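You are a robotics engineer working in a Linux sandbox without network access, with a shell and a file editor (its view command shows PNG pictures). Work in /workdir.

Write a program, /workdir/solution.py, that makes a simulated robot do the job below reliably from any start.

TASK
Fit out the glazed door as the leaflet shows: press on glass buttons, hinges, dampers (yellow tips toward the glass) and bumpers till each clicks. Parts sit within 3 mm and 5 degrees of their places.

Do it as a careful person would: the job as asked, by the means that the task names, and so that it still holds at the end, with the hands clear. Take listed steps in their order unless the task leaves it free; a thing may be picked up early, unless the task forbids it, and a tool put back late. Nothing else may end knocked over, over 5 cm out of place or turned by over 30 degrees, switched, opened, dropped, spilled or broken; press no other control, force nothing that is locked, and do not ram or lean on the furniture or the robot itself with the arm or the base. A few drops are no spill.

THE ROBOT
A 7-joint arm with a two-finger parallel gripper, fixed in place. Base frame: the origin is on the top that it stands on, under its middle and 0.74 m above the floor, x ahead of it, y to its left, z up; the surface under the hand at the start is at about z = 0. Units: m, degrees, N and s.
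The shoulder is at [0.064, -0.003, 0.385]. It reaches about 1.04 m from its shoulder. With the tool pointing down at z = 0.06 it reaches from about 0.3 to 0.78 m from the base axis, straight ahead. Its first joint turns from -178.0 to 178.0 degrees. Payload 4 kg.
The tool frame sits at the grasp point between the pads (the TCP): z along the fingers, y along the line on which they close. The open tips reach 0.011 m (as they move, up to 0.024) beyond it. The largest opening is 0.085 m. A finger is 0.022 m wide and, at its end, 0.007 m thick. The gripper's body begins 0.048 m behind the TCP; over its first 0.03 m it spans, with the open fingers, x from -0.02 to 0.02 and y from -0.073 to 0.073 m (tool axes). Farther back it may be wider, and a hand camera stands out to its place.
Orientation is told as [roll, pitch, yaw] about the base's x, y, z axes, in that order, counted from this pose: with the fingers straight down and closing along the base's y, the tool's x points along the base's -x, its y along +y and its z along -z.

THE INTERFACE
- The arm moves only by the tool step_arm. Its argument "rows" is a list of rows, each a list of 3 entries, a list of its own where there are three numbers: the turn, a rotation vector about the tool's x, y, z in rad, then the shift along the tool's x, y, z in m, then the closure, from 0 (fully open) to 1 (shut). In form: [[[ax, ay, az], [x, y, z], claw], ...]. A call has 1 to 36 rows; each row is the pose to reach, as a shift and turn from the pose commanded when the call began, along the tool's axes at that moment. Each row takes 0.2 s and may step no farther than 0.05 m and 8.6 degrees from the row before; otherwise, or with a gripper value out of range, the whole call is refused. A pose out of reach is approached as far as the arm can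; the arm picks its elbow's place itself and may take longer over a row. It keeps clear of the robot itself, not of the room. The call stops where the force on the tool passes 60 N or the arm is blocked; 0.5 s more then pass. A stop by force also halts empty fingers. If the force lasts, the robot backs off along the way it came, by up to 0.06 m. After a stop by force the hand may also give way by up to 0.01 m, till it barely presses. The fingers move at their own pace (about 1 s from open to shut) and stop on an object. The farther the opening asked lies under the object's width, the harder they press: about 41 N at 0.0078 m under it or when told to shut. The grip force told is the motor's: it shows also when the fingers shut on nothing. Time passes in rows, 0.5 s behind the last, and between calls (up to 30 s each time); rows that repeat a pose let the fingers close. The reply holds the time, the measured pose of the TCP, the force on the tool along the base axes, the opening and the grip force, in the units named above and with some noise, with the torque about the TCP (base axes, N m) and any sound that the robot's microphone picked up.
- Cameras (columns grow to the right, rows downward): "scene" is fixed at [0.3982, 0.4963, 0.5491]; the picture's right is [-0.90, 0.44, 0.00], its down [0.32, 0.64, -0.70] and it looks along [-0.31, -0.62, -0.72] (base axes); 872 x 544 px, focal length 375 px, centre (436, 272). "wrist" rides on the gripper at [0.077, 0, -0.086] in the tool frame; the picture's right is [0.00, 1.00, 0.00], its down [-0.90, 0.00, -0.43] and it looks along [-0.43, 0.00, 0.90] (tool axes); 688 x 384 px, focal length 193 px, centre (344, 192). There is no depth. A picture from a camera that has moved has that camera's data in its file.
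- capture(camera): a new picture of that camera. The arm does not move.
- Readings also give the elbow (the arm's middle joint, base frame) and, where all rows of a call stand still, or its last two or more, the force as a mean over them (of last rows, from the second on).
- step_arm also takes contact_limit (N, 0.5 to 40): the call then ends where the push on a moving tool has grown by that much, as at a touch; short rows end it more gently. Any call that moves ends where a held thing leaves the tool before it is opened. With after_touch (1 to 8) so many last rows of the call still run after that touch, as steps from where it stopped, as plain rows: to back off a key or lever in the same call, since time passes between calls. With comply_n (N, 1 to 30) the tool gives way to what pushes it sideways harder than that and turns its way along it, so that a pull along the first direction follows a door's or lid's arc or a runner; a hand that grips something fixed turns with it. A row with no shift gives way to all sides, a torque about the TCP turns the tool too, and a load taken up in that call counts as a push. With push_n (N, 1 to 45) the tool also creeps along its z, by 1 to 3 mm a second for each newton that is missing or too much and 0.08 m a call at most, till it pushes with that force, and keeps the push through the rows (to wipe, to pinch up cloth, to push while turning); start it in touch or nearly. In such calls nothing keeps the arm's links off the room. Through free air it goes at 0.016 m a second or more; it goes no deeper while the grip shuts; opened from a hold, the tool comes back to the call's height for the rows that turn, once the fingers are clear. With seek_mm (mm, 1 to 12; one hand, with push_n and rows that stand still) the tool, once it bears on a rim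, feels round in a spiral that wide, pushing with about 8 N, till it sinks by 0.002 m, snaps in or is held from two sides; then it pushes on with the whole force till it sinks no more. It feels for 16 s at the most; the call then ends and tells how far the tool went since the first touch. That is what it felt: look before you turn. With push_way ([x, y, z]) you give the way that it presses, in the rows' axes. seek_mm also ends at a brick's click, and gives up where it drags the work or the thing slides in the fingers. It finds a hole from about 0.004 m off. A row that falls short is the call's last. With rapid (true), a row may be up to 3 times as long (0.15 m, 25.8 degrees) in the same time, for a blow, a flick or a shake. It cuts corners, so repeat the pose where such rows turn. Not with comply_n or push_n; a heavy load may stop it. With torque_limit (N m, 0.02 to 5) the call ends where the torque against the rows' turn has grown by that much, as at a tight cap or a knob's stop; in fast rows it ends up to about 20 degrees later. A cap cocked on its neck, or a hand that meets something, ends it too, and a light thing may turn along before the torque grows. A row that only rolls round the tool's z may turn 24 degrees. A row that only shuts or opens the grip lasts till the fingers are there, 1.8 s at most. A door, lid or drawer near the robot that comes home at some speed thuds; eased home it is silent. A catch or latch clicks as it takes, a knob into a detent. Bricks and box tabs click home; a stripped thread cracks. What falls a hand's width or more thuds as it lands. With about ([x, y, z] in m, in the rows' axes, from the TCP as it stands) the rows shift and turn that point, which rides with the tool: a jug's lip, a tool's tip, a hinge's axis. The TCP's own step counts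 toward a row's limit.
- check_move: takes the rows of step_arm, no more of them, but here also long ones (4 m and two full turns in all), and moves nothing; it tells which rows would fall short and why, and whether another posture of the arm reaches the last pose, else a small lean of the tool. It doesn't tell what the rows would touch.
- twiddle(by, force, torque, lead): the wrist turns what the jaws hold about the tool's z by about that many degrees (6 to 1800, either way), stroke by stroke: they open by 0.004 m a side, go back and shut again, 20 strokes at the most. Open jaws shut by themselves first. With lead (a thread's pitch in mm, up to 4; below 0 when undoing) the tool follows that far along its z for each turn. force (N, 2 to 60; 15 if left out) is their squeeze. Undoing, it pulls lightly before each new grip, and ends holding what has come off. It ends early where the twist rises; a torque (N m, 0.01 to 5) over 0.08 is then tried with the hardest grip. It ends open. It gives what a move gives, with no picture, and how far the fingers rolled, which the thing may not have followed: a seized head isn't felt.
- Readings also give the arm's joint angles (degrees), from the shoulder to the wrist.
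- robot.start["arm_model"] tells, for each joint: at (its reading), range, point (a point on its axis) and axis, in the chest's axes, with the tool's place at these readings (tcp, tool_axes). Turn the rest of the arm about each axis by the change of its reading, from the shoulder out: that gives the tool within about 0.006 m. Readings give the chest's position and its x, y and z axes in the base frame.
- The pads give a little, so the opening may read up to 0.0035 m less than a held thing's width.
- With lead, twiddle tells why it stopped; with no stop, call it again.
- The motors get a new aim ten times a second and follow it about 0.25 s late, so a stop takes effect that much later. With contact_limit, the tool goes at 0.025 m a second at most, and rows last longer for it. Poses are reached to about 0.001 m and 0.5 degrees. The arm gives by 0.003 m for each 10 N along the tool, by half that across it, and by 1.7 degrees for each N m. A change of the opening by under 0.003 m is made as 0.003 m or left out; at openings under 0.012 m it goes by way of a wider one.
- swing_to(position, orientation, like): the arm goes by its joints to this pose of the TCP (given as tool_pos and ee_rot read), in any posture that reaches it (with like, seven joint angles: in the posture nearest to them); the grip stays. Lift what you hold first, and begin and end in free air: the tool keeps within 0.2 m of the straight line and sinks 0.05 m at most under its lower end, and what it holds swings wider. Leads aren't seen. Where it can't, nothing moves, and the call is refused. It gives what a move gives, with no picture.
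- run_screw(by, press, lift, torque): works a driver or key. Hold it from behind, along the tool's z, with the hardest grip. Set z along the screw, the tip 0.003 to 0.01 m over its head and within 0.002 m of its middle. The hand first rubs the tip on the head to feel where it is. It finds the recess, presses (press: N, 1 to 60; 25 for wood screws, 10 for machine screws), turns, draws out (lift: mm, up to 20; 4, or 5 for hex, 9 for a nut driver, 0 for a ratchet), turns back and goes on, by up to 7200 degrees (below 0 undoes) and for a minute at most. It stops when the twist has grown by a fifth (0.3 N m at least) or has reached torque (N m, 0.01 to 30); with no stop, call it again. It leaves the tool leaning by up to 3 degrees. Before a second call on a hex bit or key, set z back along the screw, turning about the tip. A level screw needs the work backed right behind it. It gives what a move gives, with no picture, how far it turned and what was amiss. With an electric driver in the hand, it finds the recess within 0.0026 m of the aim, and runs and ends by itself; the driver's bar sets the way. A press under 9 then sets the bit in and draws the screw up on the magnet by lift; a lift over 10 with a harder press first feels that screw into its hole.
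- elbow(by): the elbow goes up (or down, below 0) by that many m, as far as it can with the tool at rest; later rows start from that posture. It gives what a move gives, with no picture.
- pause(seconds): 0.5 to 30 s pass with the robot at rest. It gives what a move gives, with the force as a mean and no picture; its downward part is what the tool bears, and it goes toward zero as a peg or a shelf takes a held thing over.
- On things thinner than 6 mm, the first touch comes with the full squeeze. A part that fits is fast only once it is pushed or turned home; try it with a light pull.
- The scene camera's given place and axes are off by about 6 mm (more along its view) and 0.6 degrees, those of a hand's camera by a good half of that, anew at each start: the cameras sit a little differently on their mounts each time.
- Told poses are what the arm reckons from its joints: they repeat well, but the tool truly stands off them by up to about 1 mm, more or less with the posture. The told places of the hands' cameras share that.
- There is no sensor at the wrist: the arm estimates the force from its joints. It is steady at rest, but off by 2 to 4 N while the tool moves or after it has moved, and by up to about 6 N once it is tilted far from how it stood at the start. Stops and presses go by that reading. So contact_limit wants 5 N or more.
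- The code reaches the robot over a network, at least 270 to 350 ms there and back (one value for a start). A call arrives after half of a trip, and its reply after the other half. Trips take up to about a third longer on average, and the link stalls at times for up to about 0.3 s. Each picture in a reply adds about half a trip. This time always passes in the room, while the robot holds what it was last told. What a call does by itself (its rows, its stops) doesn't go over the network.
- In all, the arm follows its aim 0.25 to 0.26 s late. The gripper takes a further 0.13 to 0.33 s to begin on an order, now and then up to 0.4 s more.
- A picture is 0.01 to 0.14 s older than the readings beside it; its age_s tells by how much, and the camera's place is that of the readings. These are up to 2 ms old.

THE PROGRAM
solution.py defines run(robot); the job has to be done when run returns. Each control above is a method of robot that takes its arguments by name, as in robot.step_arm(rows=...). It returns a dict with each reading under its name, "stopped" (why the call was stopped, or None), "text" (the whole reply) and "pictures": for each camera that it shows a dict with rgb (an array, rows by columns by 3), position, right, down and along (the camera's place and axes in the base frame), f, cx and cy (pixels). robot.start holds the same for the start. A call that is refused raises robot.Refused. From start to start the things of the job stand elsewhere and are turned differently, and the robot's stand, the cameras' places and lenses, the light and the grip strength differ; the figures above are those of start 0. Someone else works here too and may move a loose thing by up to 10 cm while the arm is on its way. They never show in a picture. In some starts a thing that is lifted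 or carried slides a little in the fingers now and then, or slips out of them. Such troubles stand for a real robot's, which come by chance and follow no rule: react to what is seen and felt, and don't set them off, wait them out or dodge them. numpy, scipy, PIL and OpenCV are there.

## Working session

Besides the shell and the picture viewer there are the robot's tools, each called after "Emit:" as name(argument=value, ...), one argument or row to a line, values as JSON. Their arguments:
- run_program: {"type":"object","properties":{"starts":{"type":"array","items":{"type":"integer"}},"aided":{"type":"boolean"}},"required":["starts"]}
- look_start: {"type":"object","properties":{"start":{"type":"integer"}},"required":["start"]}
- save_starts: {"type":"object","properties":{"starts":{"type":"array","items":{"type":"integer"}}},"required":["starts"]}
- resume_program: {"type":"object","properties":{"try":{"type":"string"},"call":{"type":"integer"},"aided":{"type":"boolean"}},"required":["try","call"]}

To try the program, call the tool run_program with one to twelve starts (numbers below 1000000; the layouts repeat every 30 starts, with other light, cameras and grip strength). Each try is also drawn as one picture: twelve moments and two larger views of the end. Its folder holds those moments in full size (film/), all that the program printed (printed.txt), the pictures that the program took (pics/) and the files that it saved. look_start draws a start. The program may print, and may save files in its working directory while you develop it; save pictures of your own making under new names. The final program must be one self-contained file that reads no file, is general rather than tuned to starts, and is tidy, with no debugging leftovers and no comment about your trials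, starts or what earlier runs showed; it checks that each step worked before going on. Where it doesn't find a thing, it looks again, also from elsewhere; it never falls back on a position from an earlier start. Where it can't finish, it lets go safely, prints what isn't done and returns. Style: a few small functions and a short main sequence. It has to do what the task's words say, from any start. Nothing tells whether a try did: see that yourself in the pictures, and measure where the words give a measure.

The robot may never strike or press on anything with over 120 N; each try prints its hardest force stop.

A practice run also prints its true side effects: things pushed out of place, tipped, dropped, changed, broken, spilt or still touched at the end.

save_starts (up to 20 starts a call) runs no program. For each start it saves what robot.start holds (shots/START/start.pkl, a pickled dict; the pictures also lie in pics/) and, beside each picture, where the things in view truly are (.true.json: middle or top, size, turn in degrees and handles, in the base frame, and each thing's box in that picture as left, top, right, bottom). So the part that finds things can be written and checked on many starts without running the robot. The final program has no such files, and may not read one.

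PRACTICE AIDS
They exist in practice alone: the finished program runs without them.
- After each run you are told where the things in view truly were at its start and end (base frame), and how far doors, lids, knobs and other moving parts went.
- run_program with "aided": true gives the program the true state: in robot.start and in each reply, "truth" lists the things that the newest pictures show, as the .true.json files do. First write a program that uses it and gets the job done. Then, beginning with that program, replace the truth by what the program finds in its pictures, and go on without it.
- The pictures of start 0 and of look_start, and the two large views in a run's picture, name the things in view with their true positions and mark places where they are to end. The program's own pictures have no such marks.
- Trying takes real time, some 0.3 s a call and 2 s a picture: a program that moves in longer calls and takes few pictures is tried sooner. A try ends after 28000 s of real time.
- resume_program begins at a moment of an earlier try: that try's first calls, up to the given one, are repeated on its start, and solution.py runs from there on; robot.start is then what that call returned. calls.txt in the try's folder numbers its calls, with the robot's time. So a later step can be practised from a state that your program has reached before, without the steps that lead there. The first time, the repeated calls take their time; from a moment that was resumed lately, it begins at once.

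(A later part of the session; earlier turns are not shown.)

```bash
cd /workdir; cat src/c_view.py; sed -n 1,200p src/d_parts.py
```

```text
# ---------------------------------------------------------------- pictures

class View:
    """One picture with its camera; mount is the correction of the camera's told pose."""

    def __init__(self, picture, mount=np.zeros(6), hand=None, opening=OPEN):
        self.rgb, self.focal, self.hand = picture["rgb"], picture["f"], hand
        self.centre = np.array([picture["cx"], picture["cy"]]) - 0.5
        self.told = shift(picture["position"])
        self.told[:3, :3] = Rotation.from_matrix(np.array([picture[k] for k in ("right", "down", "along")]).T).as_matrix()
        self.pose = self.told @ nudge(mount)
        self.tone = np.log(cv2.GaussianBlur(self.rgb.astype(np.float32), (0, 0), 0.6) + 6)
        rays = self.ray(np.indices(self.rgb.shape[1::-1]).T)
        self.free = np.ascontiguousarray(~screened(origin(self.pose), origin(self.pose) + rays), np.float32)
        if hand is not None:
            self.cover_hand(opening / 2 / MM)
        self.linear, self.blurs = np.dstack([cv2.GaussianBlur(self.rgb.astype(np.float32), (0, 0), 0.5), self.free]), {}

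    def blurred(self, span):
        """The tones, blurred for edges of that width, with the mask of what the robot leaves free."""
        if span not in self.blurs:
            self.blurs[span] = np.dstack([cv2.GaussianBlur(self.tone, (0, 0), 0.45 * span), self.free])
        return self.blurs[span]

    def cover_hand(self, half):
        back = max(0.0, 2 * half - 30) ** 2 / 230
        hulls = [list(product((-21, 21), (-42, 42), (-100, -76)))]
        for side in (-1, 1):
            hulls.append(list(product((-11.5, 11.5), (side * (half - 0.5), side * (half + 9)), (0.5 - back, -40 - back))))
            knuckle = list(product((-15, 15), (side * (half + 1), side * (half + 20)), (-36 - back,)))
            hulls.append(knuckle + list(product((-21, 21), (side * 6, side * 76), (-96,))))
            hulls.append(knuckle + list(product((-16, 16), (side * (half + 38),), (-52 - back, -96))))
        for hull in hulls:
            self.paint(hull, 0)
        if half < 14:
            self.paint(list(product((-11, 11), (-half + 0.5, half - 0.5), (5, -34))), 1)

    def paint(self, corners, value):
        pixels = self.project(carry(self.hand, np.array(corners) * MM)).astype(np.float32)
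        cv2.fillConvexPoly(self.free, np.round(cv2.convexHull(pixels)).astype(np.int32), value)

    def project(self, points, pose=None):
        pose = self.pose if pose is None else pose
        local = (points - origin(pose)) @ pose[:3, :3]
        return local[..., :2] / np.maximum(local[..., 2:], 0.01) * self.focal + self.centre

    def ray(self, pixels):
        slope = (np.asarray(pixels, float) - self.centre) / self.focal
        return unit(slope @ self.pose[:3, :2].T + self.pose[:3, 2])

    def ground(self, pixels, height):
        ray = self.ray(pixels)
        return origin(self.pose) + ray * (height - self.pose[2, 3]) / np.minimum(ray[..., 2:], -0.01)

    def flat(self, image, frame, size, cell):
        """The image as seen square on to the frame's x-y plane: rows follow y, columns x."""
        x, y = (np.arange(-round(s / cell / 2), round(s / cell / 2) + 1) * cell for s in size)
        points = carry(frame, np.stack([*np.meshgrid(x, y), np.zeros((len(y), len(x)))], -1))
        return sample(image, self.project(points))


def sample(image, pixels):
    """Bilinear values of the image at the pixels; zero outside."""
    places = np.clip(pixels, -9, 9999).astype(np.float32).reshape(-1, 2)
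    count = len(places)
    places = np.pad(places, ((0, 1024 - count % 1024), (0, 0))).reshape(-1, 1024, 2)
    values = cv2.remap(image, places, None, cv2.INTER_LINEAR)
    return values.reshape((-1,) + image.shape[2:])[:count].reshape(pixels.shape[:-1] + image.shape[2:])


def ramp(value, low, high):
    return np.clip((value - low) / (high - low), 0, 1)


# ---------------------------------------------------------------- the door

DOOR_TOP = 0.034
BUTTON_HOLES = [(x, y) for x in (0.14, -0.14) for y in (0.045, -0.045)]
CUP_HOLES = [(0.115, -0.1175), (-0.115, -0.1175)]
BUMPER_HOLES = [(0.17, 0.12), (-0.17, 0.12)]
SMALL_HOLES = ([(x, y, 0.005) for x, y in BUTTON_HOLES] + [(x, y, 0.008) for x, y in BUMPER_HOLES]
               + [(x + side, y + 0.0095, 0.008) for x, y in CUP_HOLES for side in (-0.0225, 0.0225)])


def door_boxes(door, leaflet):
    """The bench, the door in its jig, and what stands behind it: the leaflet, the wall and things along the wall."""
    bench = door @ shift(0, 0, -DOOR_TOP)
    spans = [((-1500, 1500), (-1000, 1000), (-100, 0)), ((-212, 212), (-212, 162), (0, 12.5)),
             ((-190, 190), (-140, 140), (0, 34.5)), ((-208, 208), (-32, 32), (0, 30)), ((-42, 42), (-160, 160), (0, 30)),
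             ((94, 136), (-196, -170), (0, 38.5)), ((-136, -94), (-196, -170), (0, 38.5)),
             ((-1500, 1500), (390, 600), (0, 2000)), ((-800, -560), (255, 400), (0, 200)), ((540, 800), (230, 400), (0, 80))]
    return [box(*span, bench) for span in spans] + [box((-224, 224), (-4, 100), (0, 320), door @ leaflet @ turn("x", -27))]


def spot_door(views):
    """A rough pose of the door's top: its frame is greener than the jig, and the label on its hinge side is blue."""
    cell, centre = 0.005, shift(0.35, 0, DOOR_TOP)
    seen, hues = 0, 0
    for view in views:
        r, g, b = cv2.split(view.tone)
        layers = view.flat(cv2.merge([view.free * (view.tone.max(-1) > 3.7), g - r, b - r]), centre, (1.2, 1.6), cell)
        weight, hue = layers[..., :1], layers[..., 1:]
        around = cv2.blur(weight * hue, (15, 15)) / (cv2.blur(weight, (15, 15))[..., None] + 1e-3)
        seen, hues = seen + weight, hues + weight * np.tanh((hue - around) / (0.08, 0.5))
    green, blue = cv2.split((hues / np.maximum(seen, 1)).astype(np.float32))
    points = np.stack([*np.meshgrid(*[np.arange(-54, 55) * cell] * 2), np.zeros((109, 109))], -1)
    best = (-1, None)
    for yaw in np.arange(0, 360, 1.5):
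        x, y, _ = np.moveaxis(carry(turn("z", -yaw), points), -1, 0)
        beyond = np.maximum(np.abs(x) - 0.19, np.abs(y) - 0.14)
        rim = -np.clip(beyond / cell, -1, 1) * (np.abs(beyond) < 0.02) / 1800
        label = ((np.abs(x) < 0.025) & (np.abs(y + 0.112) < 0.015)) / 200
        score = cv2.filter2D(green, -1, rim.astype(np.float32)) + cv2.filter2D(blue, -1, label.astype(np.float32))
        row, column = np.unravel_index(score.argmax(), score.shape)
        place = shift((column - score.shape[1] // 2) * cell, (row - score.shape[0] // 2) * cell, 0)
        best = max(best, (score.max(), centre @ place @ turn("z", yaw)), key=lambda entry: entry[0])
    return best[1]


def spot_leaflet(views, door):
    """The middle of the leaflet's foot in the door's frame: the line behind the jig at which the bench gives way to white card."""
    def best(feet, half):
        across, along = grid(np.array([-5, -2, 2, 5]) * MM, np.arange(-half, half + MM, 0.01))
        score = 0
        for view in views:
            pixels = view.project(carry(door @ feet, origin(shift(along, across, 0)))).reshape(len(feet), 4, -1, 2)
            blue, free = sample(view.tone[..., 2], pixels), sample(view.free, pixels)
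            score = score + ((np.tanh(blue[:, 2:].mean(1) - blue[:, :2].mean(1)) - 0.2) * (free.min(1) > 0.95)).sum(1)
        return feet[np.argmax(score)]

    y, yaw = grid(np.arange(0.178, 0.225, MM), np.arange(-6, 6.1, 0.5))
    foot = best(shift(0, y, -DOOR_TOP) @ turn("z", yaw), 0.12)
    return best(foot @ shift(np.arange(-0.12, 0.121, 0.002), 0, 0), 0.205)


def spot_hole(view, frame, diameter, radius):
    """The pixel of the middle of a dark hole that lies within the radius of the frame's origin, or None."""
    cell, size = 0.25 * MM, 2 * radius + 2 * diameter
    green, free = (view.flat(layer, frame, (size, size), cell) for layer in (view.rgb[..., 1].astype(np.float32), view.free))
    paint = np.percentile(green, 70)
    labels, count = ndimage.label(green < 0.62 * paint)
    for k in range(1, count + 1):
        blob = labels == k
        around = ndimage.binary_dilation(blob, iterations=6)
        if not 0.55 < blob.sum() * cell ** 2 / (np.pi / 4 * diameter ** 2) < 1.3 or free[around].min() < 1:
            continue
        rim = np.median(green[around & ~ndimage.binary_dilation(blob, iterations=4)])
        if rim < 0.75 * paint:
            continue
        weight = ramp(green, 0.85 * rim, 0.45 * paint)
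        y, x = (np.array(ndimage.center_of_mass(weight * around)) - len(green) // 2) * cell
        if np.hypot(x, y) < radius:
            return view.project(origin(frame @ shift(x, y, 0)))
    return None


def gauge_door(views, door, radius):
    """The door's pose and the camera's mount that best explain where the small holes appear."""
    sights = [(view, np.array([x, y, 0]), spot_hole(view, door @ shift(x, y, 0), diameter, radius))
              for view in views for x, y, diameter in SMALL_HOLES]
    sights = [sight for sight in sights if sight[2] is not None]
    if len(sights) < 12:
        raise Trouble("too few of the door's holes were seen")
    spread = np.array([0.004] * 3 + [0.007] * 3 + [0.02, 0.02, 0.002, 0.1])

    def moved(x):
        return door @ nudge(np.r_[x[6:9], 0, 0, x[9]])

    def misses(x):
        pose, mount = moved(x), nudge(x[:6])
        return np.concatenate([view.project(carry(pose, hole[None])[0], view.told @ mount) - pixel
                               for view, hole, pixel in sights] + [0.3 * x / spread])

    fit = least_squares(misses, np.zeros(10), x_scale=spread, loss="soft_l1", f_scale=0.5)
    return moved(fit.x), fit.x[:6]


# ---------------------------------------------------------------- the parts' shapes

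WHITE, RED, YELLOW, GREY, STEEL, DARK, WOOD, GREEN = np.array([
    (-0.5, 0, 2.5), (8, -8, 0), (1, 1, -2), (-5, 0, 5), (-2, -1, 3.5), (-2, -2, 1), (3, 3, -4.5), (-6, 6, 0)], np.float32)
FREE, LYING = (0.01, 0.01, 0.01, 0.3, 0.3, 0.3), (0.01, 0.01, 2e-4, 0.005, 0.005, 0.3)
FLAT, HELD = (0.01, 0.01, 1e-5, 1e-5, 1e-5, 0.3), (0.001, 0.001, 0.001, 0.02, 0.05, 0.02)


def slab(x, y, z):
    return np.array(list(product(x, y, z)), float)


def lathe(*profile):
    """The corners of a round solid about z, from pairs of radius and height."""
    around = np.radians(np.arange(0, 360, 15))
    return np.array([(r * np.cos(a), r * np.sin(a), z) for r, z in profile for a in around])


class Shape:
    """The edges of a few convex solids, each given by its corners in millimetres and by the way
    in which its colour differs from what is around it."""

    def __init__(self, *solids, spacing=3):
        edges, self.planes = [], []
        for index, (corners, paint) in enumerate(solids):
            hull = ConvexHull(corners * MM)
            self.planes.append(np.unique(hull.equations.round(6), axis=0))
            for face, k in product(range(hull.nsimplex), range(3)):
                normals = hull.equations[[face, hull.neighbors[face, k]], :3]
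                a, b = hull.points[np.delete(hull.simplices[face], k)]
                if face < hull.neighbors[face, k] and angle(*normals) > 1:
                    count = int(np.ceil(distance(a, b) / (spacing * MM)))
                    edges += [(a + (b - a) * (n + 0.5) / count, (b - a) / count, normals, paint, index) for n in range(count)]
        self.points, self.runs, self.normals, self.paints, self.owners = map(np.array, zip(*edges))
        self.sharp = angle(self.normals[:, 0], self.normals[:, 1]) > 48
        self.corners = np.concatenate([corners for corners, _ in solids]) * MM
        self.sunk = -1
        self.blocks = [box(*zip(corners.min(0), corners.max(0))) for corners, _ in solids]
        self.middle = (self.corners.min(0) + self.corners.max(0)) / 2

    def seated(self):
        """The shape without what lies below its seat."""
        shape = copy(self)
        shape.sunk = -0.1 * MM
        return shape

    def boxes(self, pose):
        return [(pose @ place, half) for place, half in self.blocks]

    def outline(self, view, pose):
        """The visible edges: their places, outward directions in the picture, weights, and expected steps in tone."""
        rays = origin(inverse(pose) @ view.pose) - self.points
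        facing = (self.normals * rays[:, None]).sum(-1) > 0
        shown = np.flatnonzero(((facing[:, 0] != facing[:, 1]) | facing[:, 0] & self.sharp) & (self.points[:, 2] > self.sunk))
        points, rays, paints = self.points[shown], unit(rays[shown]), self.paints[shown]
        keep, alone = np.ones((2, len(shown)), bool)
        for index, planes in enumerate(self.planes):
            rate = rays @ planes[:, :3].T + 1e-9
            reach = -(points @ planes[:, :3].T + planes[:, 3] - 2e-5) / rate
            near, far = np.where(rate < 0, reach, -9).max(1), np.where(rate > 0, reach, 9).min(1)
            meets = (near < far) & (self.owners[shown] != index)
            keep &= ~(meets & (far > 0.3 * MM))
            alone &= ~(meets & (paints == self.paints[self.owners == index][0]).all(1))
        shown, alone = shown[keep], alone[keep]
        points, normals, facing = self.points[shown], self.normals[shown], facing[shown]
        crease = facing.all(1, keepdims=True)
        across = normals[:, 1] + np.where(crease, -1, 1) * normals[:, 0]
        pixels = view.project(carry(pose, np.array([points, points + self.runs[shown], points + across * MM])))
        along = pixels[1] - pixels[0]
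        outward = unit(along[:, ::-1] * (1, -1))
        outward *= np.sign((outward * (pixels[2] - pixels[0])).sum(1, keepdims=True))
        light = np.clip(normals @ pose[2, :3], 0, 1) * facing
        shading = light[:, :1] - light[:, 1:]
        weights = np.linalg.norm(along, axis=1) * (np.where(alone & ~crease[:, 0], 0.6, 0.06) + 0.6 * np.abs(shading[:, 0]))
        return carry(pose, points), outward, weights, np.where(crease, 1.5 * shading, self.paints[shown] * alone[:, None])


def contrast(tones, paints):
    """How much each spot looks like the expected edge, from the tones on its four sides: up to one, and zero by chance."""
    step = tones[0] - tones[1]
    across, along = (step ** 2).sum(-1), ((tones[2] - tones[3]) ** 2).sum(-1)
    return 0.85 * (across - along) / (across + along + 0.01) + 0.15 * np.tanh((step * paints).sum(-1))


def evidence(views, shape, pose, offsets, span):
    """How well the shape's edges fit the pictures, for each offset of the pose; span is the edges' blur in pixels."""
    total, weight = 0, 1e-6
    for view in views:
        points, outward, weights, paints = shape.outline(view, pose)
        every = slice(None, None, 1 + len(points) // 60 if len(offsets) > 1 else 1)
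        pixels, outward = view.project(points[every] + offsets[:, None]), outward[every] * span
        along = outward[:, ::-1] * (1, -1)
        tones = sample(view.blurred(span), pixels + np.array([-outward, outward, -along, along])[:, None])
        seen = weights[every] / weights[every].sum() * (np.minimum(tones[0, ..., 3], tones[1, ..., 3]) > 0.95)
        total = total + (seen * contrast(tones[..., :3], paints[every])).sum(-1)
        weight = weight + np.maximum(seen.sum(-1), 0.75)
    return total / weight


def refine(views, shape, pose, spread=FREE, axes=np.eye(4), reaches=(5, 4, 3, 2, 2, 1.5, 1.5)):
    """Moves the pose till its edges lie on those in the pictures. The spread tells how freely it may
    shift along and turn about the given axes."""
    moves, gone = np.diag(spread), np.zeros(6)
    for reach in reaches:
        pivot = pose @ shift(shape.middle)
        pivot[:3, :3] = axes[:3, :3]
        trials = pivot @ nudge(moves * 1e-3) @ inverse(pivot)
        steps = np.arange(-reach, reach + 0.1, 0.25)
        rates, misses, trust = [], [], []
        for view in views:
            points, outward, weights, paints = shape.outline(view, pose)
            pixels = view.project(points)
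            line = pixels + np.r_[steps, steps[-1] + 0.25 * np.arange(1, 7)][:, None, None] * outward - 0.75 * outward
            values = sample(view.linear, line)
            level = values[..., :3].mean(0) + 6
            change = (values[:-6, :, :3] - values[6:, :, :3]) / level
            strength = np.linalg.norm(change, axis=-1) + 0.5 * (change * paints).sum(-1)
            strength = np.maximum(strength, 0) * (np.minimum(values[:-6, :, 3], values[6:, :, 3]) > 0.95)
            best = (strength * np.exp(-(steps[:, None] / reach) ** 2)).argmax(0)
            peak = strength ** 4 * (np.abs(steps[:, None] - steps[best]) < 0.8) + 1e-12
            strength = strength[best, np.arange(len(best))]
            misses.append(steps @ peak / peak.sum(0))
            rates.append(((view.project(carry(trials, points)) - pixels) * outward).sum(-1).T * 1e3)
            trust.append(weights * strength ** 2 / (strength ** 2 + 0.02) * 0.5)
        rates, misses, trust = (np.concatenate(each) for each in (rates, misses, trust))
        step = np.zeros(6)
        for _ in range(4):
            weighted = rates.T * trust / (1 + ((misses - rates @ step) / (0.35 * reach)) ** 2)
            step = np.linalg.solve(weighted @ rates + np.eye(6), weighted @ misses - gone)
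        gone = gone + step
        pose = pivot @ nudge(step @ moves) @ inverse(pivot) @ pose
    return pose


def rests(*pairs):
    """The ways in which a part can lie, from pairs of pitch and roll; upright comes first."""
    return np.array([turn("x", pitch) @ turn("y", roll) for pitch, roll in pairs])


def pinch_across(frame, width, length, height, play=PLAY, give=0.0035, turns=False):
    """A way to hold a part: across the frame's x, on a patch so long along its y and so high along its z.
    The fingers come with that play and may close by the give below the width. A pinch that turns may be
    taken from any side of a round part."""
    patch = np.stack(grid([0], np.linspace(-0.5, 0.5, 3) * length, np.linspace(-0.5, 0.5, 9) * height), -1)
    return Pinch(frame, carry(frame, patch), width, width + play, width - give, turns)


Pinch = namedtuple("Pinch", "frame patch width opening least turns")
Kind = namedtuple("Kind", "name shape round rests mark trust pinches depth slack press glides")
Part = namedtuple("Part", "kind pose score")

WING = [(31, 5), (31, 14), (28, 17), (10, 18.5), (16, -3)]
BUTTON = Kind(
    "glass button", Shape((lathe((13, 0), (13, 8), (10, 10)), WHITE), (lathe((2.5, -10), (2.5, 0)), WHITE)),
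    round=True, rests=rests((0, 0), (44, 0), (90, 0), (180, 0)), mark=(WHITE, 0.012, (0, 0, 8)), trust=0.55,
    pinches=[pinch_across(shift(0, 0, 0.004), 0.026, 0, 0.008, turns=True)],
    depth=0.010, slack=0.0045, press=(0, [(0, 0, 10)]), glides=(0, 0))
BUMPER = Kind(
    "bumper", Shape((lathe((7, 0), (7, 6), (4.5, 9)), RED), (lathe((3.1, -9), (3.9, -8), (3.9, 0)), RED), spacing=1.5),
    round=True, rests=rests((0, 0), (71, 0), (90, 0), (134, 0), (180, 0)), mark=(RED, 0.007, (0, 0, 1)), trust=0.45,
    pinches=[pinch_across(shift(0, 0, 0.003), 0.014, 0, 0.006, turns=True)],
    depth=0.009, slack=0.0045, press=(0, [(0, 0, 9)]), glides=(0, 0))
DAMPER = Kind(
    "damper", Shape((slab((-10.5, 10.5), (-19, 19), (0, 12)), GREY),
                    *[(slab((side * 8.5, side * 10.5), (-17, 17), (-7, 0)), GREY) for side in (-1, 1)],
                    (carry(turn("x", -90), lathe((4.7, 19), (4.7, 29.6))) + (0, 0, 8), YELLOW)),
    round=False, rests=rests((0, 0), (18, 0), (-18, 0), (0, 90), (0, -90), (90, 0), (0, 180)),
    mark=(YELLOW, 0.005, (0, 25, 8)), trust=0.42,
    pinches=[pinch_across(shift(0, 0, 0.006), 0.022, 0.014, 0.012),
             pinch_across(shift(0, 0.016, 0.008), 0.022, 0.006, 0.008, play=0.0065)],
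    depth=0.007, slack=0, press=(0, [(0, y, 13) for y in range(0, 16, 3)]), glides=(0, 0.002, -0.002, 0.005, -0.005))
HINGE = Kind(
    "hinge", Shape((lathe((17.4, -12), (17.4, 1)), STEEL), (slab((-8, 8), (-80.5, -24.5), (4, 18)), STEEL),
                   (slab((-3.5, 3.5), (-59.3, -36.3), (18, 18.05)), DARK),
                   *[(np.array([(side * x, y, z) for x, y in WING for z in (0, 1.5)]), STEEL) for side in (-1, 1)]),
    round=False, rests=rests((13, 0), (0, 0), (25, 0), (13, 25), (13, -25), (15, 90), (15, -90), (180, 0), (-159, 0)),
    mark=(STEEL, 0.016, (0, 4, 0)), trust=0.4,
    pinches=[pinch_across(shift(0, -0.036, 0.011), 0.016, 0.014, 0.014),
             pinch_across(shift(0, -0.029, 0.013), 0.016, 0.008, 0.01, play=0.0065)],
    depth=0.012, slack=0, press=(0.038, [(0, 6, 1.5)]), glides=(0, 0))
SEATS = ([(BUTTON, shift(x, y, 0)) for x, y in BUTTON_HOLES] + [(HINGE, shift(x, y, 0)) for x, y in CUP_HOLES]
         + [(DAMPER, shift(x, y - 0.0503, 0.018)) for x, y in CUP_HOLES] + [(BUMPER, shift(x, y, 0)) for x, y in BUMPER_HOLES])
DOOR = Shape((slab((-190, 190), (-140, 140), (-19, 0)), GREEN), spacing=4)
PEG_BLOCK = Shape((slab((-55, 55), (-80, 80), (0, 18)), WOOD), spacing=8)
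HINGE_BOARD = Shape((slab((-75, 75), (-110, 110), (0, 8)), WOOD), (slab((-70, 70), (-85, -65), (8, 24)), RED), spacing=8)


# ---------------------------------------------------------------- finding things

def floor_height(points, boxes):
    """The height of the highest low box under each point."""
    height = np.full(points.shape[:-1], -0.01)
    for pose, half in boxes:
        top = pose[2, 3] + half[2]
        if top < 0.045:
            over = (np.abs((points - origin(pose)) @ pose[:3, :2]) < half[:2]).all(-1)
            height = np.where(over, np.maximum(height, top), height)
    return height
```

```bash
cd /workdir; sed -n 200,400p src/d_parts.py; cat src/e_look.py
```

```text
    return height


def views_of(views, point, count):
    """The views that show the point best."""
    around = point + np.array([(0.02, 0, 0), (-0.02, 0, 0), (0, 0.02, 0), (0, -0.02, 0), (0, 0, 0)])
    rank = [(1 - sample(view.free, view.project(around)).mean() + distance(origin(view.pose), point), k)
            for k, view in enumerate(views) if sample(view.free, view.project(point)) > 0.5]
    return [views[k] for _, k in sorted(rank)[:count]]


def blobs(view, flatten, paint):
    """How much each spot of the flattened view has more of the paint than the ring around it."""
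    blurred, seen = cv2.split(cv2.GaussianBlur(flatten(np.dstack([view.tone @ paint, view.free])), (0, 0), 1.3))
    ring = [np.roll(np.where(seen > 0.98, blurred, -9), np.round([7 * np.cos(a), 7 * np.sin(a)]).astype(int), (0, 1))
            for a in np.radians(np.arange(0, 360, 30))]
    ring = np.sort(ring, 0)
    return (blurred - ring[-3]) * (seen > 0.98) * (ring[3] > -9)


def tangles(view, flatten):
    """How densely edges run in all directions round each spot of the flattened view; bare steel has no steady colour."""
    x, y = (cv2.Sobel(view.blurred(1.2)[..., :3], -1, *order) / 8 for order in ((1, 0), (0, 1)))
    moments = np.dstack([(x * x).sum(-1), (y * y).sum(-1), (x * y).sum(-1)])
    moments *= (cv2.erode(view.free, np.ones((7, 7)), borderValue=0) / (moments[..., 0] + moments[..., 1] + 0.005))[..., None]
    xx, yy, xy = cv2.split(cv2.GaussianBlur(flatten(cv2.GaussianBlur(moments, (0, 0), 2)), (0, 0), 2.8))
    return xx + yy - np.hypot(xx - yy, 2 * xy)


def seeds(view, kind, boxes):
    """Places in the view that look like the kind's mark, and how strongly."""
    paint, radius, _ = kind.mark
    cell, level = radius / 3, shift(*view.ground(view.centre, 0.015))
    flatten = partial(view.flat, frame=level, size=(0.7, 0.7), cell=cell)
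    strength = tangles(view, flatten) if kind is HINGE else blobs(view, flatten, paint)
    rows, columns = np.nonzero((strength > 0.25) & (strength == ndimage.maximum_filter(strength, 7)))
    pixels = view.project(carry(level, (np.c_[columns, rows, 0 * rows] - (len(strength) // 2, len(strength) // 2, 0)) * cell))
    places = view.ground(pixels, 0.012 + floor_height(view.ground(pixels, 0.025), boxes)[:, None])
    return [(value, place) for value, place in zip(strength[rows, columns], places)
            if distance(place, origin(view.pose)) < 0.42]


def starting_poses(views, shape, guesses, offsets, span, count):
    """The guesses that fit the views best, each moved by its best offset."""
    scores = np.array([evidence(views, shape, guess, offsets, span) for guess in guesses])
    return [shift(offsets[scores[k].argmax()]) @ guesses[k] for k in np.argsort(-scores.max(1))[:count]]


def match(views, shape, pose):
    return evidence(views, shape, pose, np.zeros((1, 3)), 1.2)[0]


def hues(views, pose, corners):
    """By how much red exceeds green, and green blue, at these corners in each view."""
    tones = np.array([sample(view.tone, view.project(carry(pose, corners * MM))) for view in views])
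    return tones[..., 0] - tones[..., 1], tones[..., 1] - tones[..., 2]


def tip_shown(views, pose):
    """How much of the tip of a damper in this pose is yellow."""
    _, yellow = hues(views, pose, carry(turn("x", -90), lathe((3.3, 21), (3.3, 28))) + (0, 0, 8))
    return ramp(yellow, 0.4, 0.7).mean()


def head_shown(views, pose):
    """How much of the head of a bumper in this pose is reddish brown."""
    red, yellow = hues(views, pose, lathe((5, 1), (5, 6)))
    return (ramp(red, 0.05, 0.25) * ramp(yellow, 0.9, 0.6)).mean()


def face_shown(views, pose):
    """How well the upper face of a button in this pose is as it should be: plain, or with the peg on it.
    That cannot be told of one that leans, or lies in the shade of the base plate."""
    if abs(pose[2, 2]) < 0.9 or screened(origin(pose) + UP, origin(pose)):
        return 1
    upright = pose[2, 2] > 0
    points = carry(pose, np.stack(grid(*[np.linspace(-4, 4, 7)] * 2, 10 if upright else -2), -1) * MM)
    tones = [sample(view.tone, view.project(points))[:, 1].reshape(7, 7) for view in views]
    rough = np.median([np.hypot(*np.gradient(tone)).max() for tone in tones])
    return ramp(rough, 0.08, 0.03) if upright else ramp(rough, 0.03, 0.08)


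def rate(views, kind, pose, boxes):
    """How well a part in this pose explains the views, less what speaks against it; an upright peg may be in a hole."""
    def sunk(corners):
        return max(0, -clearance(carry(pose, corners), 0, boxes) - 0.0025)

    shape, doubt = kind.shape, 40 * sunk(kind.shape.corners)
    if kind.round and pose[2, 2] > 0.97 and pose[2, 3] > 0.012 and doubt > 0.1:
        shape, doubt = shape.seated(), 0.1 + 40 * sunk(shape.corners[shape.corners[:, 2] >= 0])
    shown = {BUTTON.name: face_shown, DAMPER.name: tip_shown, BUMPER.name: head_shown}.get(kind.name, lambda *_: 1)
    return match(views, shape, pose) * (0.5 + 0.5 * shown(views, pose)) - doubt


def fit_part(views, kind, place, boxes, hint=None):
    """The part of that kind whose mark is near the place. With a hint of its pose the views are close ones,
    which may show it in a pose that is not a rest."""
    shape, yaws = kind.shape, turn("z", np.arange(0, 360, 30 if kind.round else 15))
    turned = [rest[None] if kind.round and abs(rest[2, 2]) > 0.99 else yaws @ rest for rest in kind.rests]
    reach, count = (0.022, 9) if kind is HINGE else (0.007, 5)
    floors = floor_height(place + np.stack(grid(*[(-0.015, 0, 0.015)] * 2, [0]), -1), boxes)
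    heights = np.unique(np.r_[floors, max(floors.max() - kind.depth * kind.round, floors.min())].round(3))
    starts = []
    for guesses, levels in product(turned, [heights] if hint is None else heights):
        offsets = np.stack(grid(*[np.linspace(-reach, reach, count)] * 2, levels), -1)
        guesses = shift(place) @ guesses @ shift(-np.array(kind.mark[2]) * MM)
        guesses[:, 2, 3] -= carry(guesses, shape.corners)[..., 2].min(1)
        starts += starting_poses(views, shape, guesses, offsets, *(2, 1) if hint is None else (3, 2))
    poses = [refine(views, shape, pose, LYING) for pose in starts]
    parts = sorted((Part(kind, pose, rate(views, kind, pose, boxes)) for pose in poses), key=lambda part: -part.score)
    if hint is not None:
        poses = [refine(views, shape, pose) for pose in [hint] + [part.pose for part in parts[:5]]]
        parts += [Part(kind, pose, rate(views, kind, pose, boxes) - 0.04) for pose in poses]
    return max(parts, key=lambda part: part.score)


def sure(part):
    return part.score > part.kind.trust


def middle(part):
    return origin(part.pose @ shift(part.kind.shape.middle))


def mark(part):
    return origin(part.pose @ shift(np.array(part.kind.mark[2]) * MM))


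def settled(part):
    """The part, stood quite straight where it is nearly so."""
    if part.kind is HINGE or abs(part.pose[2, 2]) < np.cos(np.radians(9)):
        return part
    straighten = spin(np.cross(part.pose[:3, 2], UP * np.sign(part.pose[2, 2])))
    pivot = shift(origin(part.pose @ part.kind.pinches[0].frame))
    return part._replace(pose=pivot @ straighten @ inverse(pivot) @ part.pose)


def touches(part, points, margin):
    return clearance(np.reshape(points, (-1, 3)), margin, part.kind.shape.boxes(part.pose)) < 0


def overlaps(part, others):
    return any(touches(other, [mark(part), middle(part)], 0.002) for other in others)


def find_parts(views, kind, wanted, boxes, known, allowed):
    """The likely parts of that kind in the views, the surest first, leaving out those that are known."""
    tried, parts = [], []
    for _, place in sorted((seed for view in views for seed in seeds(view, kind, boxes)), key=lambda seed: -seed[0]):
        found = [part for part in parts if sure(part)]
        if len(tried) >= 25 or len(found) >= wanted:
            break
        showing = views_of(views, place, 2)
        if (showing and allowed(place) and not any(touches(part, place, 0.005) for part in found + known)
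                and all(distance(place[:2], other[:2]) > kind.mark[1] + 0.004 for other in tried)):
            tried.append(place)
            parts.append(fit_part(showing, kind, place, boxes))
    parts = sorted((part for part in parts if part.score > 0.7 * kind.trust), key=lambda part: -part.score)
    return [part for k, part in enumerate(parts) if not overlaps(part, parts[:k] + known)]


def find_board(views, shape, near):
    """The pose of a board that lies near the given pose."""
    offsets = np.stack(grid(*[np.arange(-0.11, 0.111, 0.0055)] * 2, [0]), -1)
    views = [view for view in views if distance(origin(view.pose)[:2], origin(near)[:2]) < 0.3] or views
    starts = starting_poses(views, shape, near @ turn("z", np.arange(-32, 33, 4)), offsets, 4, 4)
    return max((refine(views, shape, pose, FLAT) for pose in starts), key=lambda pose: match(views, shape, pose))


# ---------------------------------------------------------------- looking

CLOSE_SPOTS = [(0.06, 0.06, 0.055), (0.06, -0.06, 0.055), (-0.015, 0, 0.055)]
DOOR_LOOKS = [((0.13, -0.08, 0), (0, -1), 0), ((0.15, 0.07, 0), (1, 0), 0), ((0, 0.04, 0.08), (0, 1), 0),
              ((-0.15, 0.07, 0), (-1, 1), 15), ((-0.13, -0.08, 0), (0, 1), 30)]


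def attitudes(leans, yaw_step):
    """Hand orientations that lean by the given angles in all directions, and each one's lean."""
    lean, toward, yaw = grid(leans, np.arange(0, 360, 45), np.arange(0, 360, yaw_step))
    keep = (lean > 0) | (toward == 0)
    lean, toward, yaw = lean[keep], toward[keep], yaw[keep]
    return turn("z", toward) @ turn("y", lean) @ turn("z", yaw - toward) @ DOWN, lean


class Bench:
    """What is known of the door and the things around it, and the ways to look at them."""

    def __init__(self, arm):
        self.arm, self.mount, self.door, self.lookout, self.skew = arm, np.zeros(6), None, None, None
        self.leaflet, self.boards, self.loose, self.done, self.bad_grasps = shift(0, 0.18, -DOOR_TOP), [], [], [], []

    def on_table(self, x, y):
        """The pose on the table at these door coordinates."""
        return self.door @ shift(x, y, -DOOR_TOP)

    def floors(self):
        return door_boxes(self.door, self.leaflet) + self.boards

    def fitted(self):
        return [Part(kind, self.door @ seat, 1) for kind, seat in self.done]

    def known(self):
        return [part for part in self.loose if sure(part)] + self.fitted()

    def boxes(self, room=0):
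        """All that is in the way, with so much room kept beside the jig and the boards."""
        parts = [each for part in self.known() for each in part.kind.shape.boxes(part.pose)]
        return grown(self.floors(), np.array([room, room, 0])) + grown(parts, 0.001)

    def picture(self):
        picture = self.arm.robot.capture(camera="wrist")["pictures"]["wrist"]
        return View(picture, self.mount, self.arm.pose, self.arm.width)

    def plan_look(self, target, spots, heading=None, leans=(0, 15, 30, 45, 60)):
        """A way for the hand to have the target at each of the spots of its own frame in turn, and in plain sight."""
        turned, lean = attitudes(leans, 20)
        back = np.arange(5) * 0.025
        paths = shift(target) @ turned[:, None, None] @ shift(0, 0, -back)[:, None] @ shift(-np.array(spots))
        around = target + origin(turn("z", np.arange(0, 360, 45)) @ shift(0.02, 0, 0))
        cost = lean[:, None] / 20 + back * 40 + 15 * screened(origin(paths @ CAMERA)[..., None, :], around).mean((2, 3))
        if heading is not None:
            cost = cost + angle(turned[:, :3, 0], heading)[:, None] / 20
        return self.arm.choose(paths.reshape(-1, len(spots), 4, 4), cost.ravel(), OPEN, grown(self.boxes() + STAND, 0.015))

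    def pictures(self, way):
        self.arm.travel(way, self.boxes())
        if self.arm.closure:
            self.arm.grip(OPEN)
        views = []
        for pose in way.poses:
            self.arm.move(pose, rest=2)
            views.append(self.picture())
        return views

    def look(self, *aim):
        return self.pictures(self.plan_look(*aim))

    def find_door(self):
        """Finds the door from above, then gauges it and the hand's camera by the door's small holes."""
        start = self.arm.robot.start["pictures"]
        far, near = [View(start["scene"]), View(start["wrist"], hand=self.arm.pose)], []
        for height in (0.15, 0.24, 0.2):
            try:
                self.door = spot_door(far + near)
                near += self.look(origin(self.door), [(0.02, 0, height)], -self.door[:3, 1])
                self.door = spot_door(near)
                for place, heading, lean in DOOR_LOOKS:
                    near += self.look(origin(self.door @ shift(*place)), [(0.05, 0, height - 0.1)],
                                      self.door[:3, :2] @ heading, range(lean, 50, 15))
                door, mount = gauge_door(near, self.door, 0.014)
                for view in near:
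                    view.pose = view.told @ nudge(mount)
                self.door, self.mount = gauge_door(near, door, 0.003)
                self.leaflet = spot_leaflet(near, self.door)
                self.lookout = self.plan_look(origin(self.door), [(0.02, 0, 0.15)], -self.door[:3, 1])
                self.skew = inverse(find_board(self.pictures(self.lookout), DOOR, self.door)) @ self.door
                return
            except Trouble as trouble:
                print(f"Looking again: {trouble}.")
        raise Trouble("the door was not found")

    def follow_door(self):
        """Keeps track of the door, which may shift under a push, by its outline from one and the same viewpoint."""
        self.door = find_board(self.pictures(self.lookout), DOOR, self.door) @ self.skew

    def within(self, points, everywhere):
        """Which points are on the open bench: beside the jig, or anywhere that a part may fall."""
        x, y, _ = np.moveaxis(carry(inverse(self.door), points.reshape(-1, 3)), -1, 0)
        inside = (np.abs(x) < 0.68 + 0.06 * everywhere) & (y > -0.38 - 0.1 * everywhere) & (y < 0.26 + 0.04 * everywhere)
        plain = ((np.abs(x) > 0.212) | (y < -0.212)) & ~screened(points + UP, points)
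        return inside & (plain | everywhere) & (distance(points[..., :2], (0.06, 0)) > 0.09)

    def scan(self, wanted, reach):
        """Pictures that between them show all of the bench that is wanted, from no farther than the reach."""
        cells, views = origin(self.on_table(*grid(np.arange(-0.72, 0.73, 0.04), np.arange(-0.46, 0.3, 0.04)))), []
        cells = cells[wanted(cells) & (distance(cells, 0) < 0.86)]
        while len(cells):
            crowd = (distance(cells[:, None], cells) < 0.13).sum(1)
            target = cells[np.argmax(crowd - 25 * distance(cells[:, :2], self.arm.pose[:2, 3]))]
            left = distance(cells, target) > 0.06
            try:
                views += self.look(target, [(0.08, 0, reach - 0.19)])
                clear = cv2.erode(views[-1].free, np.ones((31, 31)), borderValue=0)
                left &= (sample(clear, views[-1].project(cells)) < 1) | (distance(cells, origin(views[-1].pose)) > reach)
            except Trouble:
                pass
            cells = cells[left]
        return views

    def survey(self, everywhere):
        """Finds the boards and the loose parts."""
        allowed = partial(self.within, everywhere=everywhere)
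        views = self.scan(allowed, 0.35)
        self.boards, self.loose = [], []
        for shape, x in ((PEG_BLOCK, 0.325), (HINGE_BOARD, -0.335)):
            self.boards += grown(shape.boxes(find_board(views, shape, self.on_table(x, -0.075))), np.array([0.001, 0.001, 0]))
        for kind in (BUTTON, DAMPER, HINGE, BUMPER):
            wanted = sum(each is kind for each, _ in SEATS) - sum(each is kind for each, _ in self.done)
            self.loose += find_parts(views, kind, wanted, self.floors(), self.known(), allowed) if wanted else []

    def search(self, kind, centre):
        """Likely parts of that kind in ever wider rings round the centre."""
        def ring(points, inner, outer):
            span = distance(points[..., :2], centre[:2])
            return self.within(points, True) & (span >= inner) & (span < outer)

        views = []
        for inner, outer in ((0, 0.13), (0.13, 0.26)):
            views += self.scan(partial(ring, inner=inner, outer=outer), 0.32)
            yield from find_parts(views, kind, 1, self.floors(), self.known(), partial(ring, inner=0, outer=outer + 0.04))[:2]

    def guesses(self, kind):
        """Where to look for a part: where one was last seen, round about there, and at last anywhere."""
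        for part in [part for part in self.loose if part.kind is kind][:4]:
            yield part
            if sure(part):
                yield from self.search(kind, middle(part))
        self.survey(True)
        yield from [part for part in self.loose if part.kind is kind][:4]

    def examine(self, guess):
        """The part at or near the guess, as seen from close by; the guess leaves the list of loose parts."""
        try:
            views = self.look(middle(guess), CLOSE_SPOTS)
        except Trouble:
            return guess._replace(score=0)
        self.loose = [part for part in self.loose if part is not guess]
        found = find_parts(views, guess.kind, 1, self.floors(), self.known(),
                           lambda place: distance(place[:2], middle(guess)[:2]) < 0.06)
        guess = next(filter(sure, found), guess)
        return fit_part(views, guess.kind, mark(guess), self.floors(), guess.pose)

    def locate(self, kind):
        """A loose part of that kind: the first that is plainly one, else the likeliest."""
        seen = []
        for guess in self.guesses(kind):
            if sure(guess) or not overlaps(guess, seen + self.known()):
                part = self.examine(guess)
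                seen += [] if overlaps(part, self.fitted()) else [part]
                if any(map(sure, seen)):
                    break
        best = max(seen, key=lambda part: part.score, default=None)
        if best is None or best.score < 0.7 * kind.trust:
            raise Trouble(f"no {kind.name} was found")
        self.loose = [part for part in self.loose if not overlaps(part, [best])]
        return settled(best)
```

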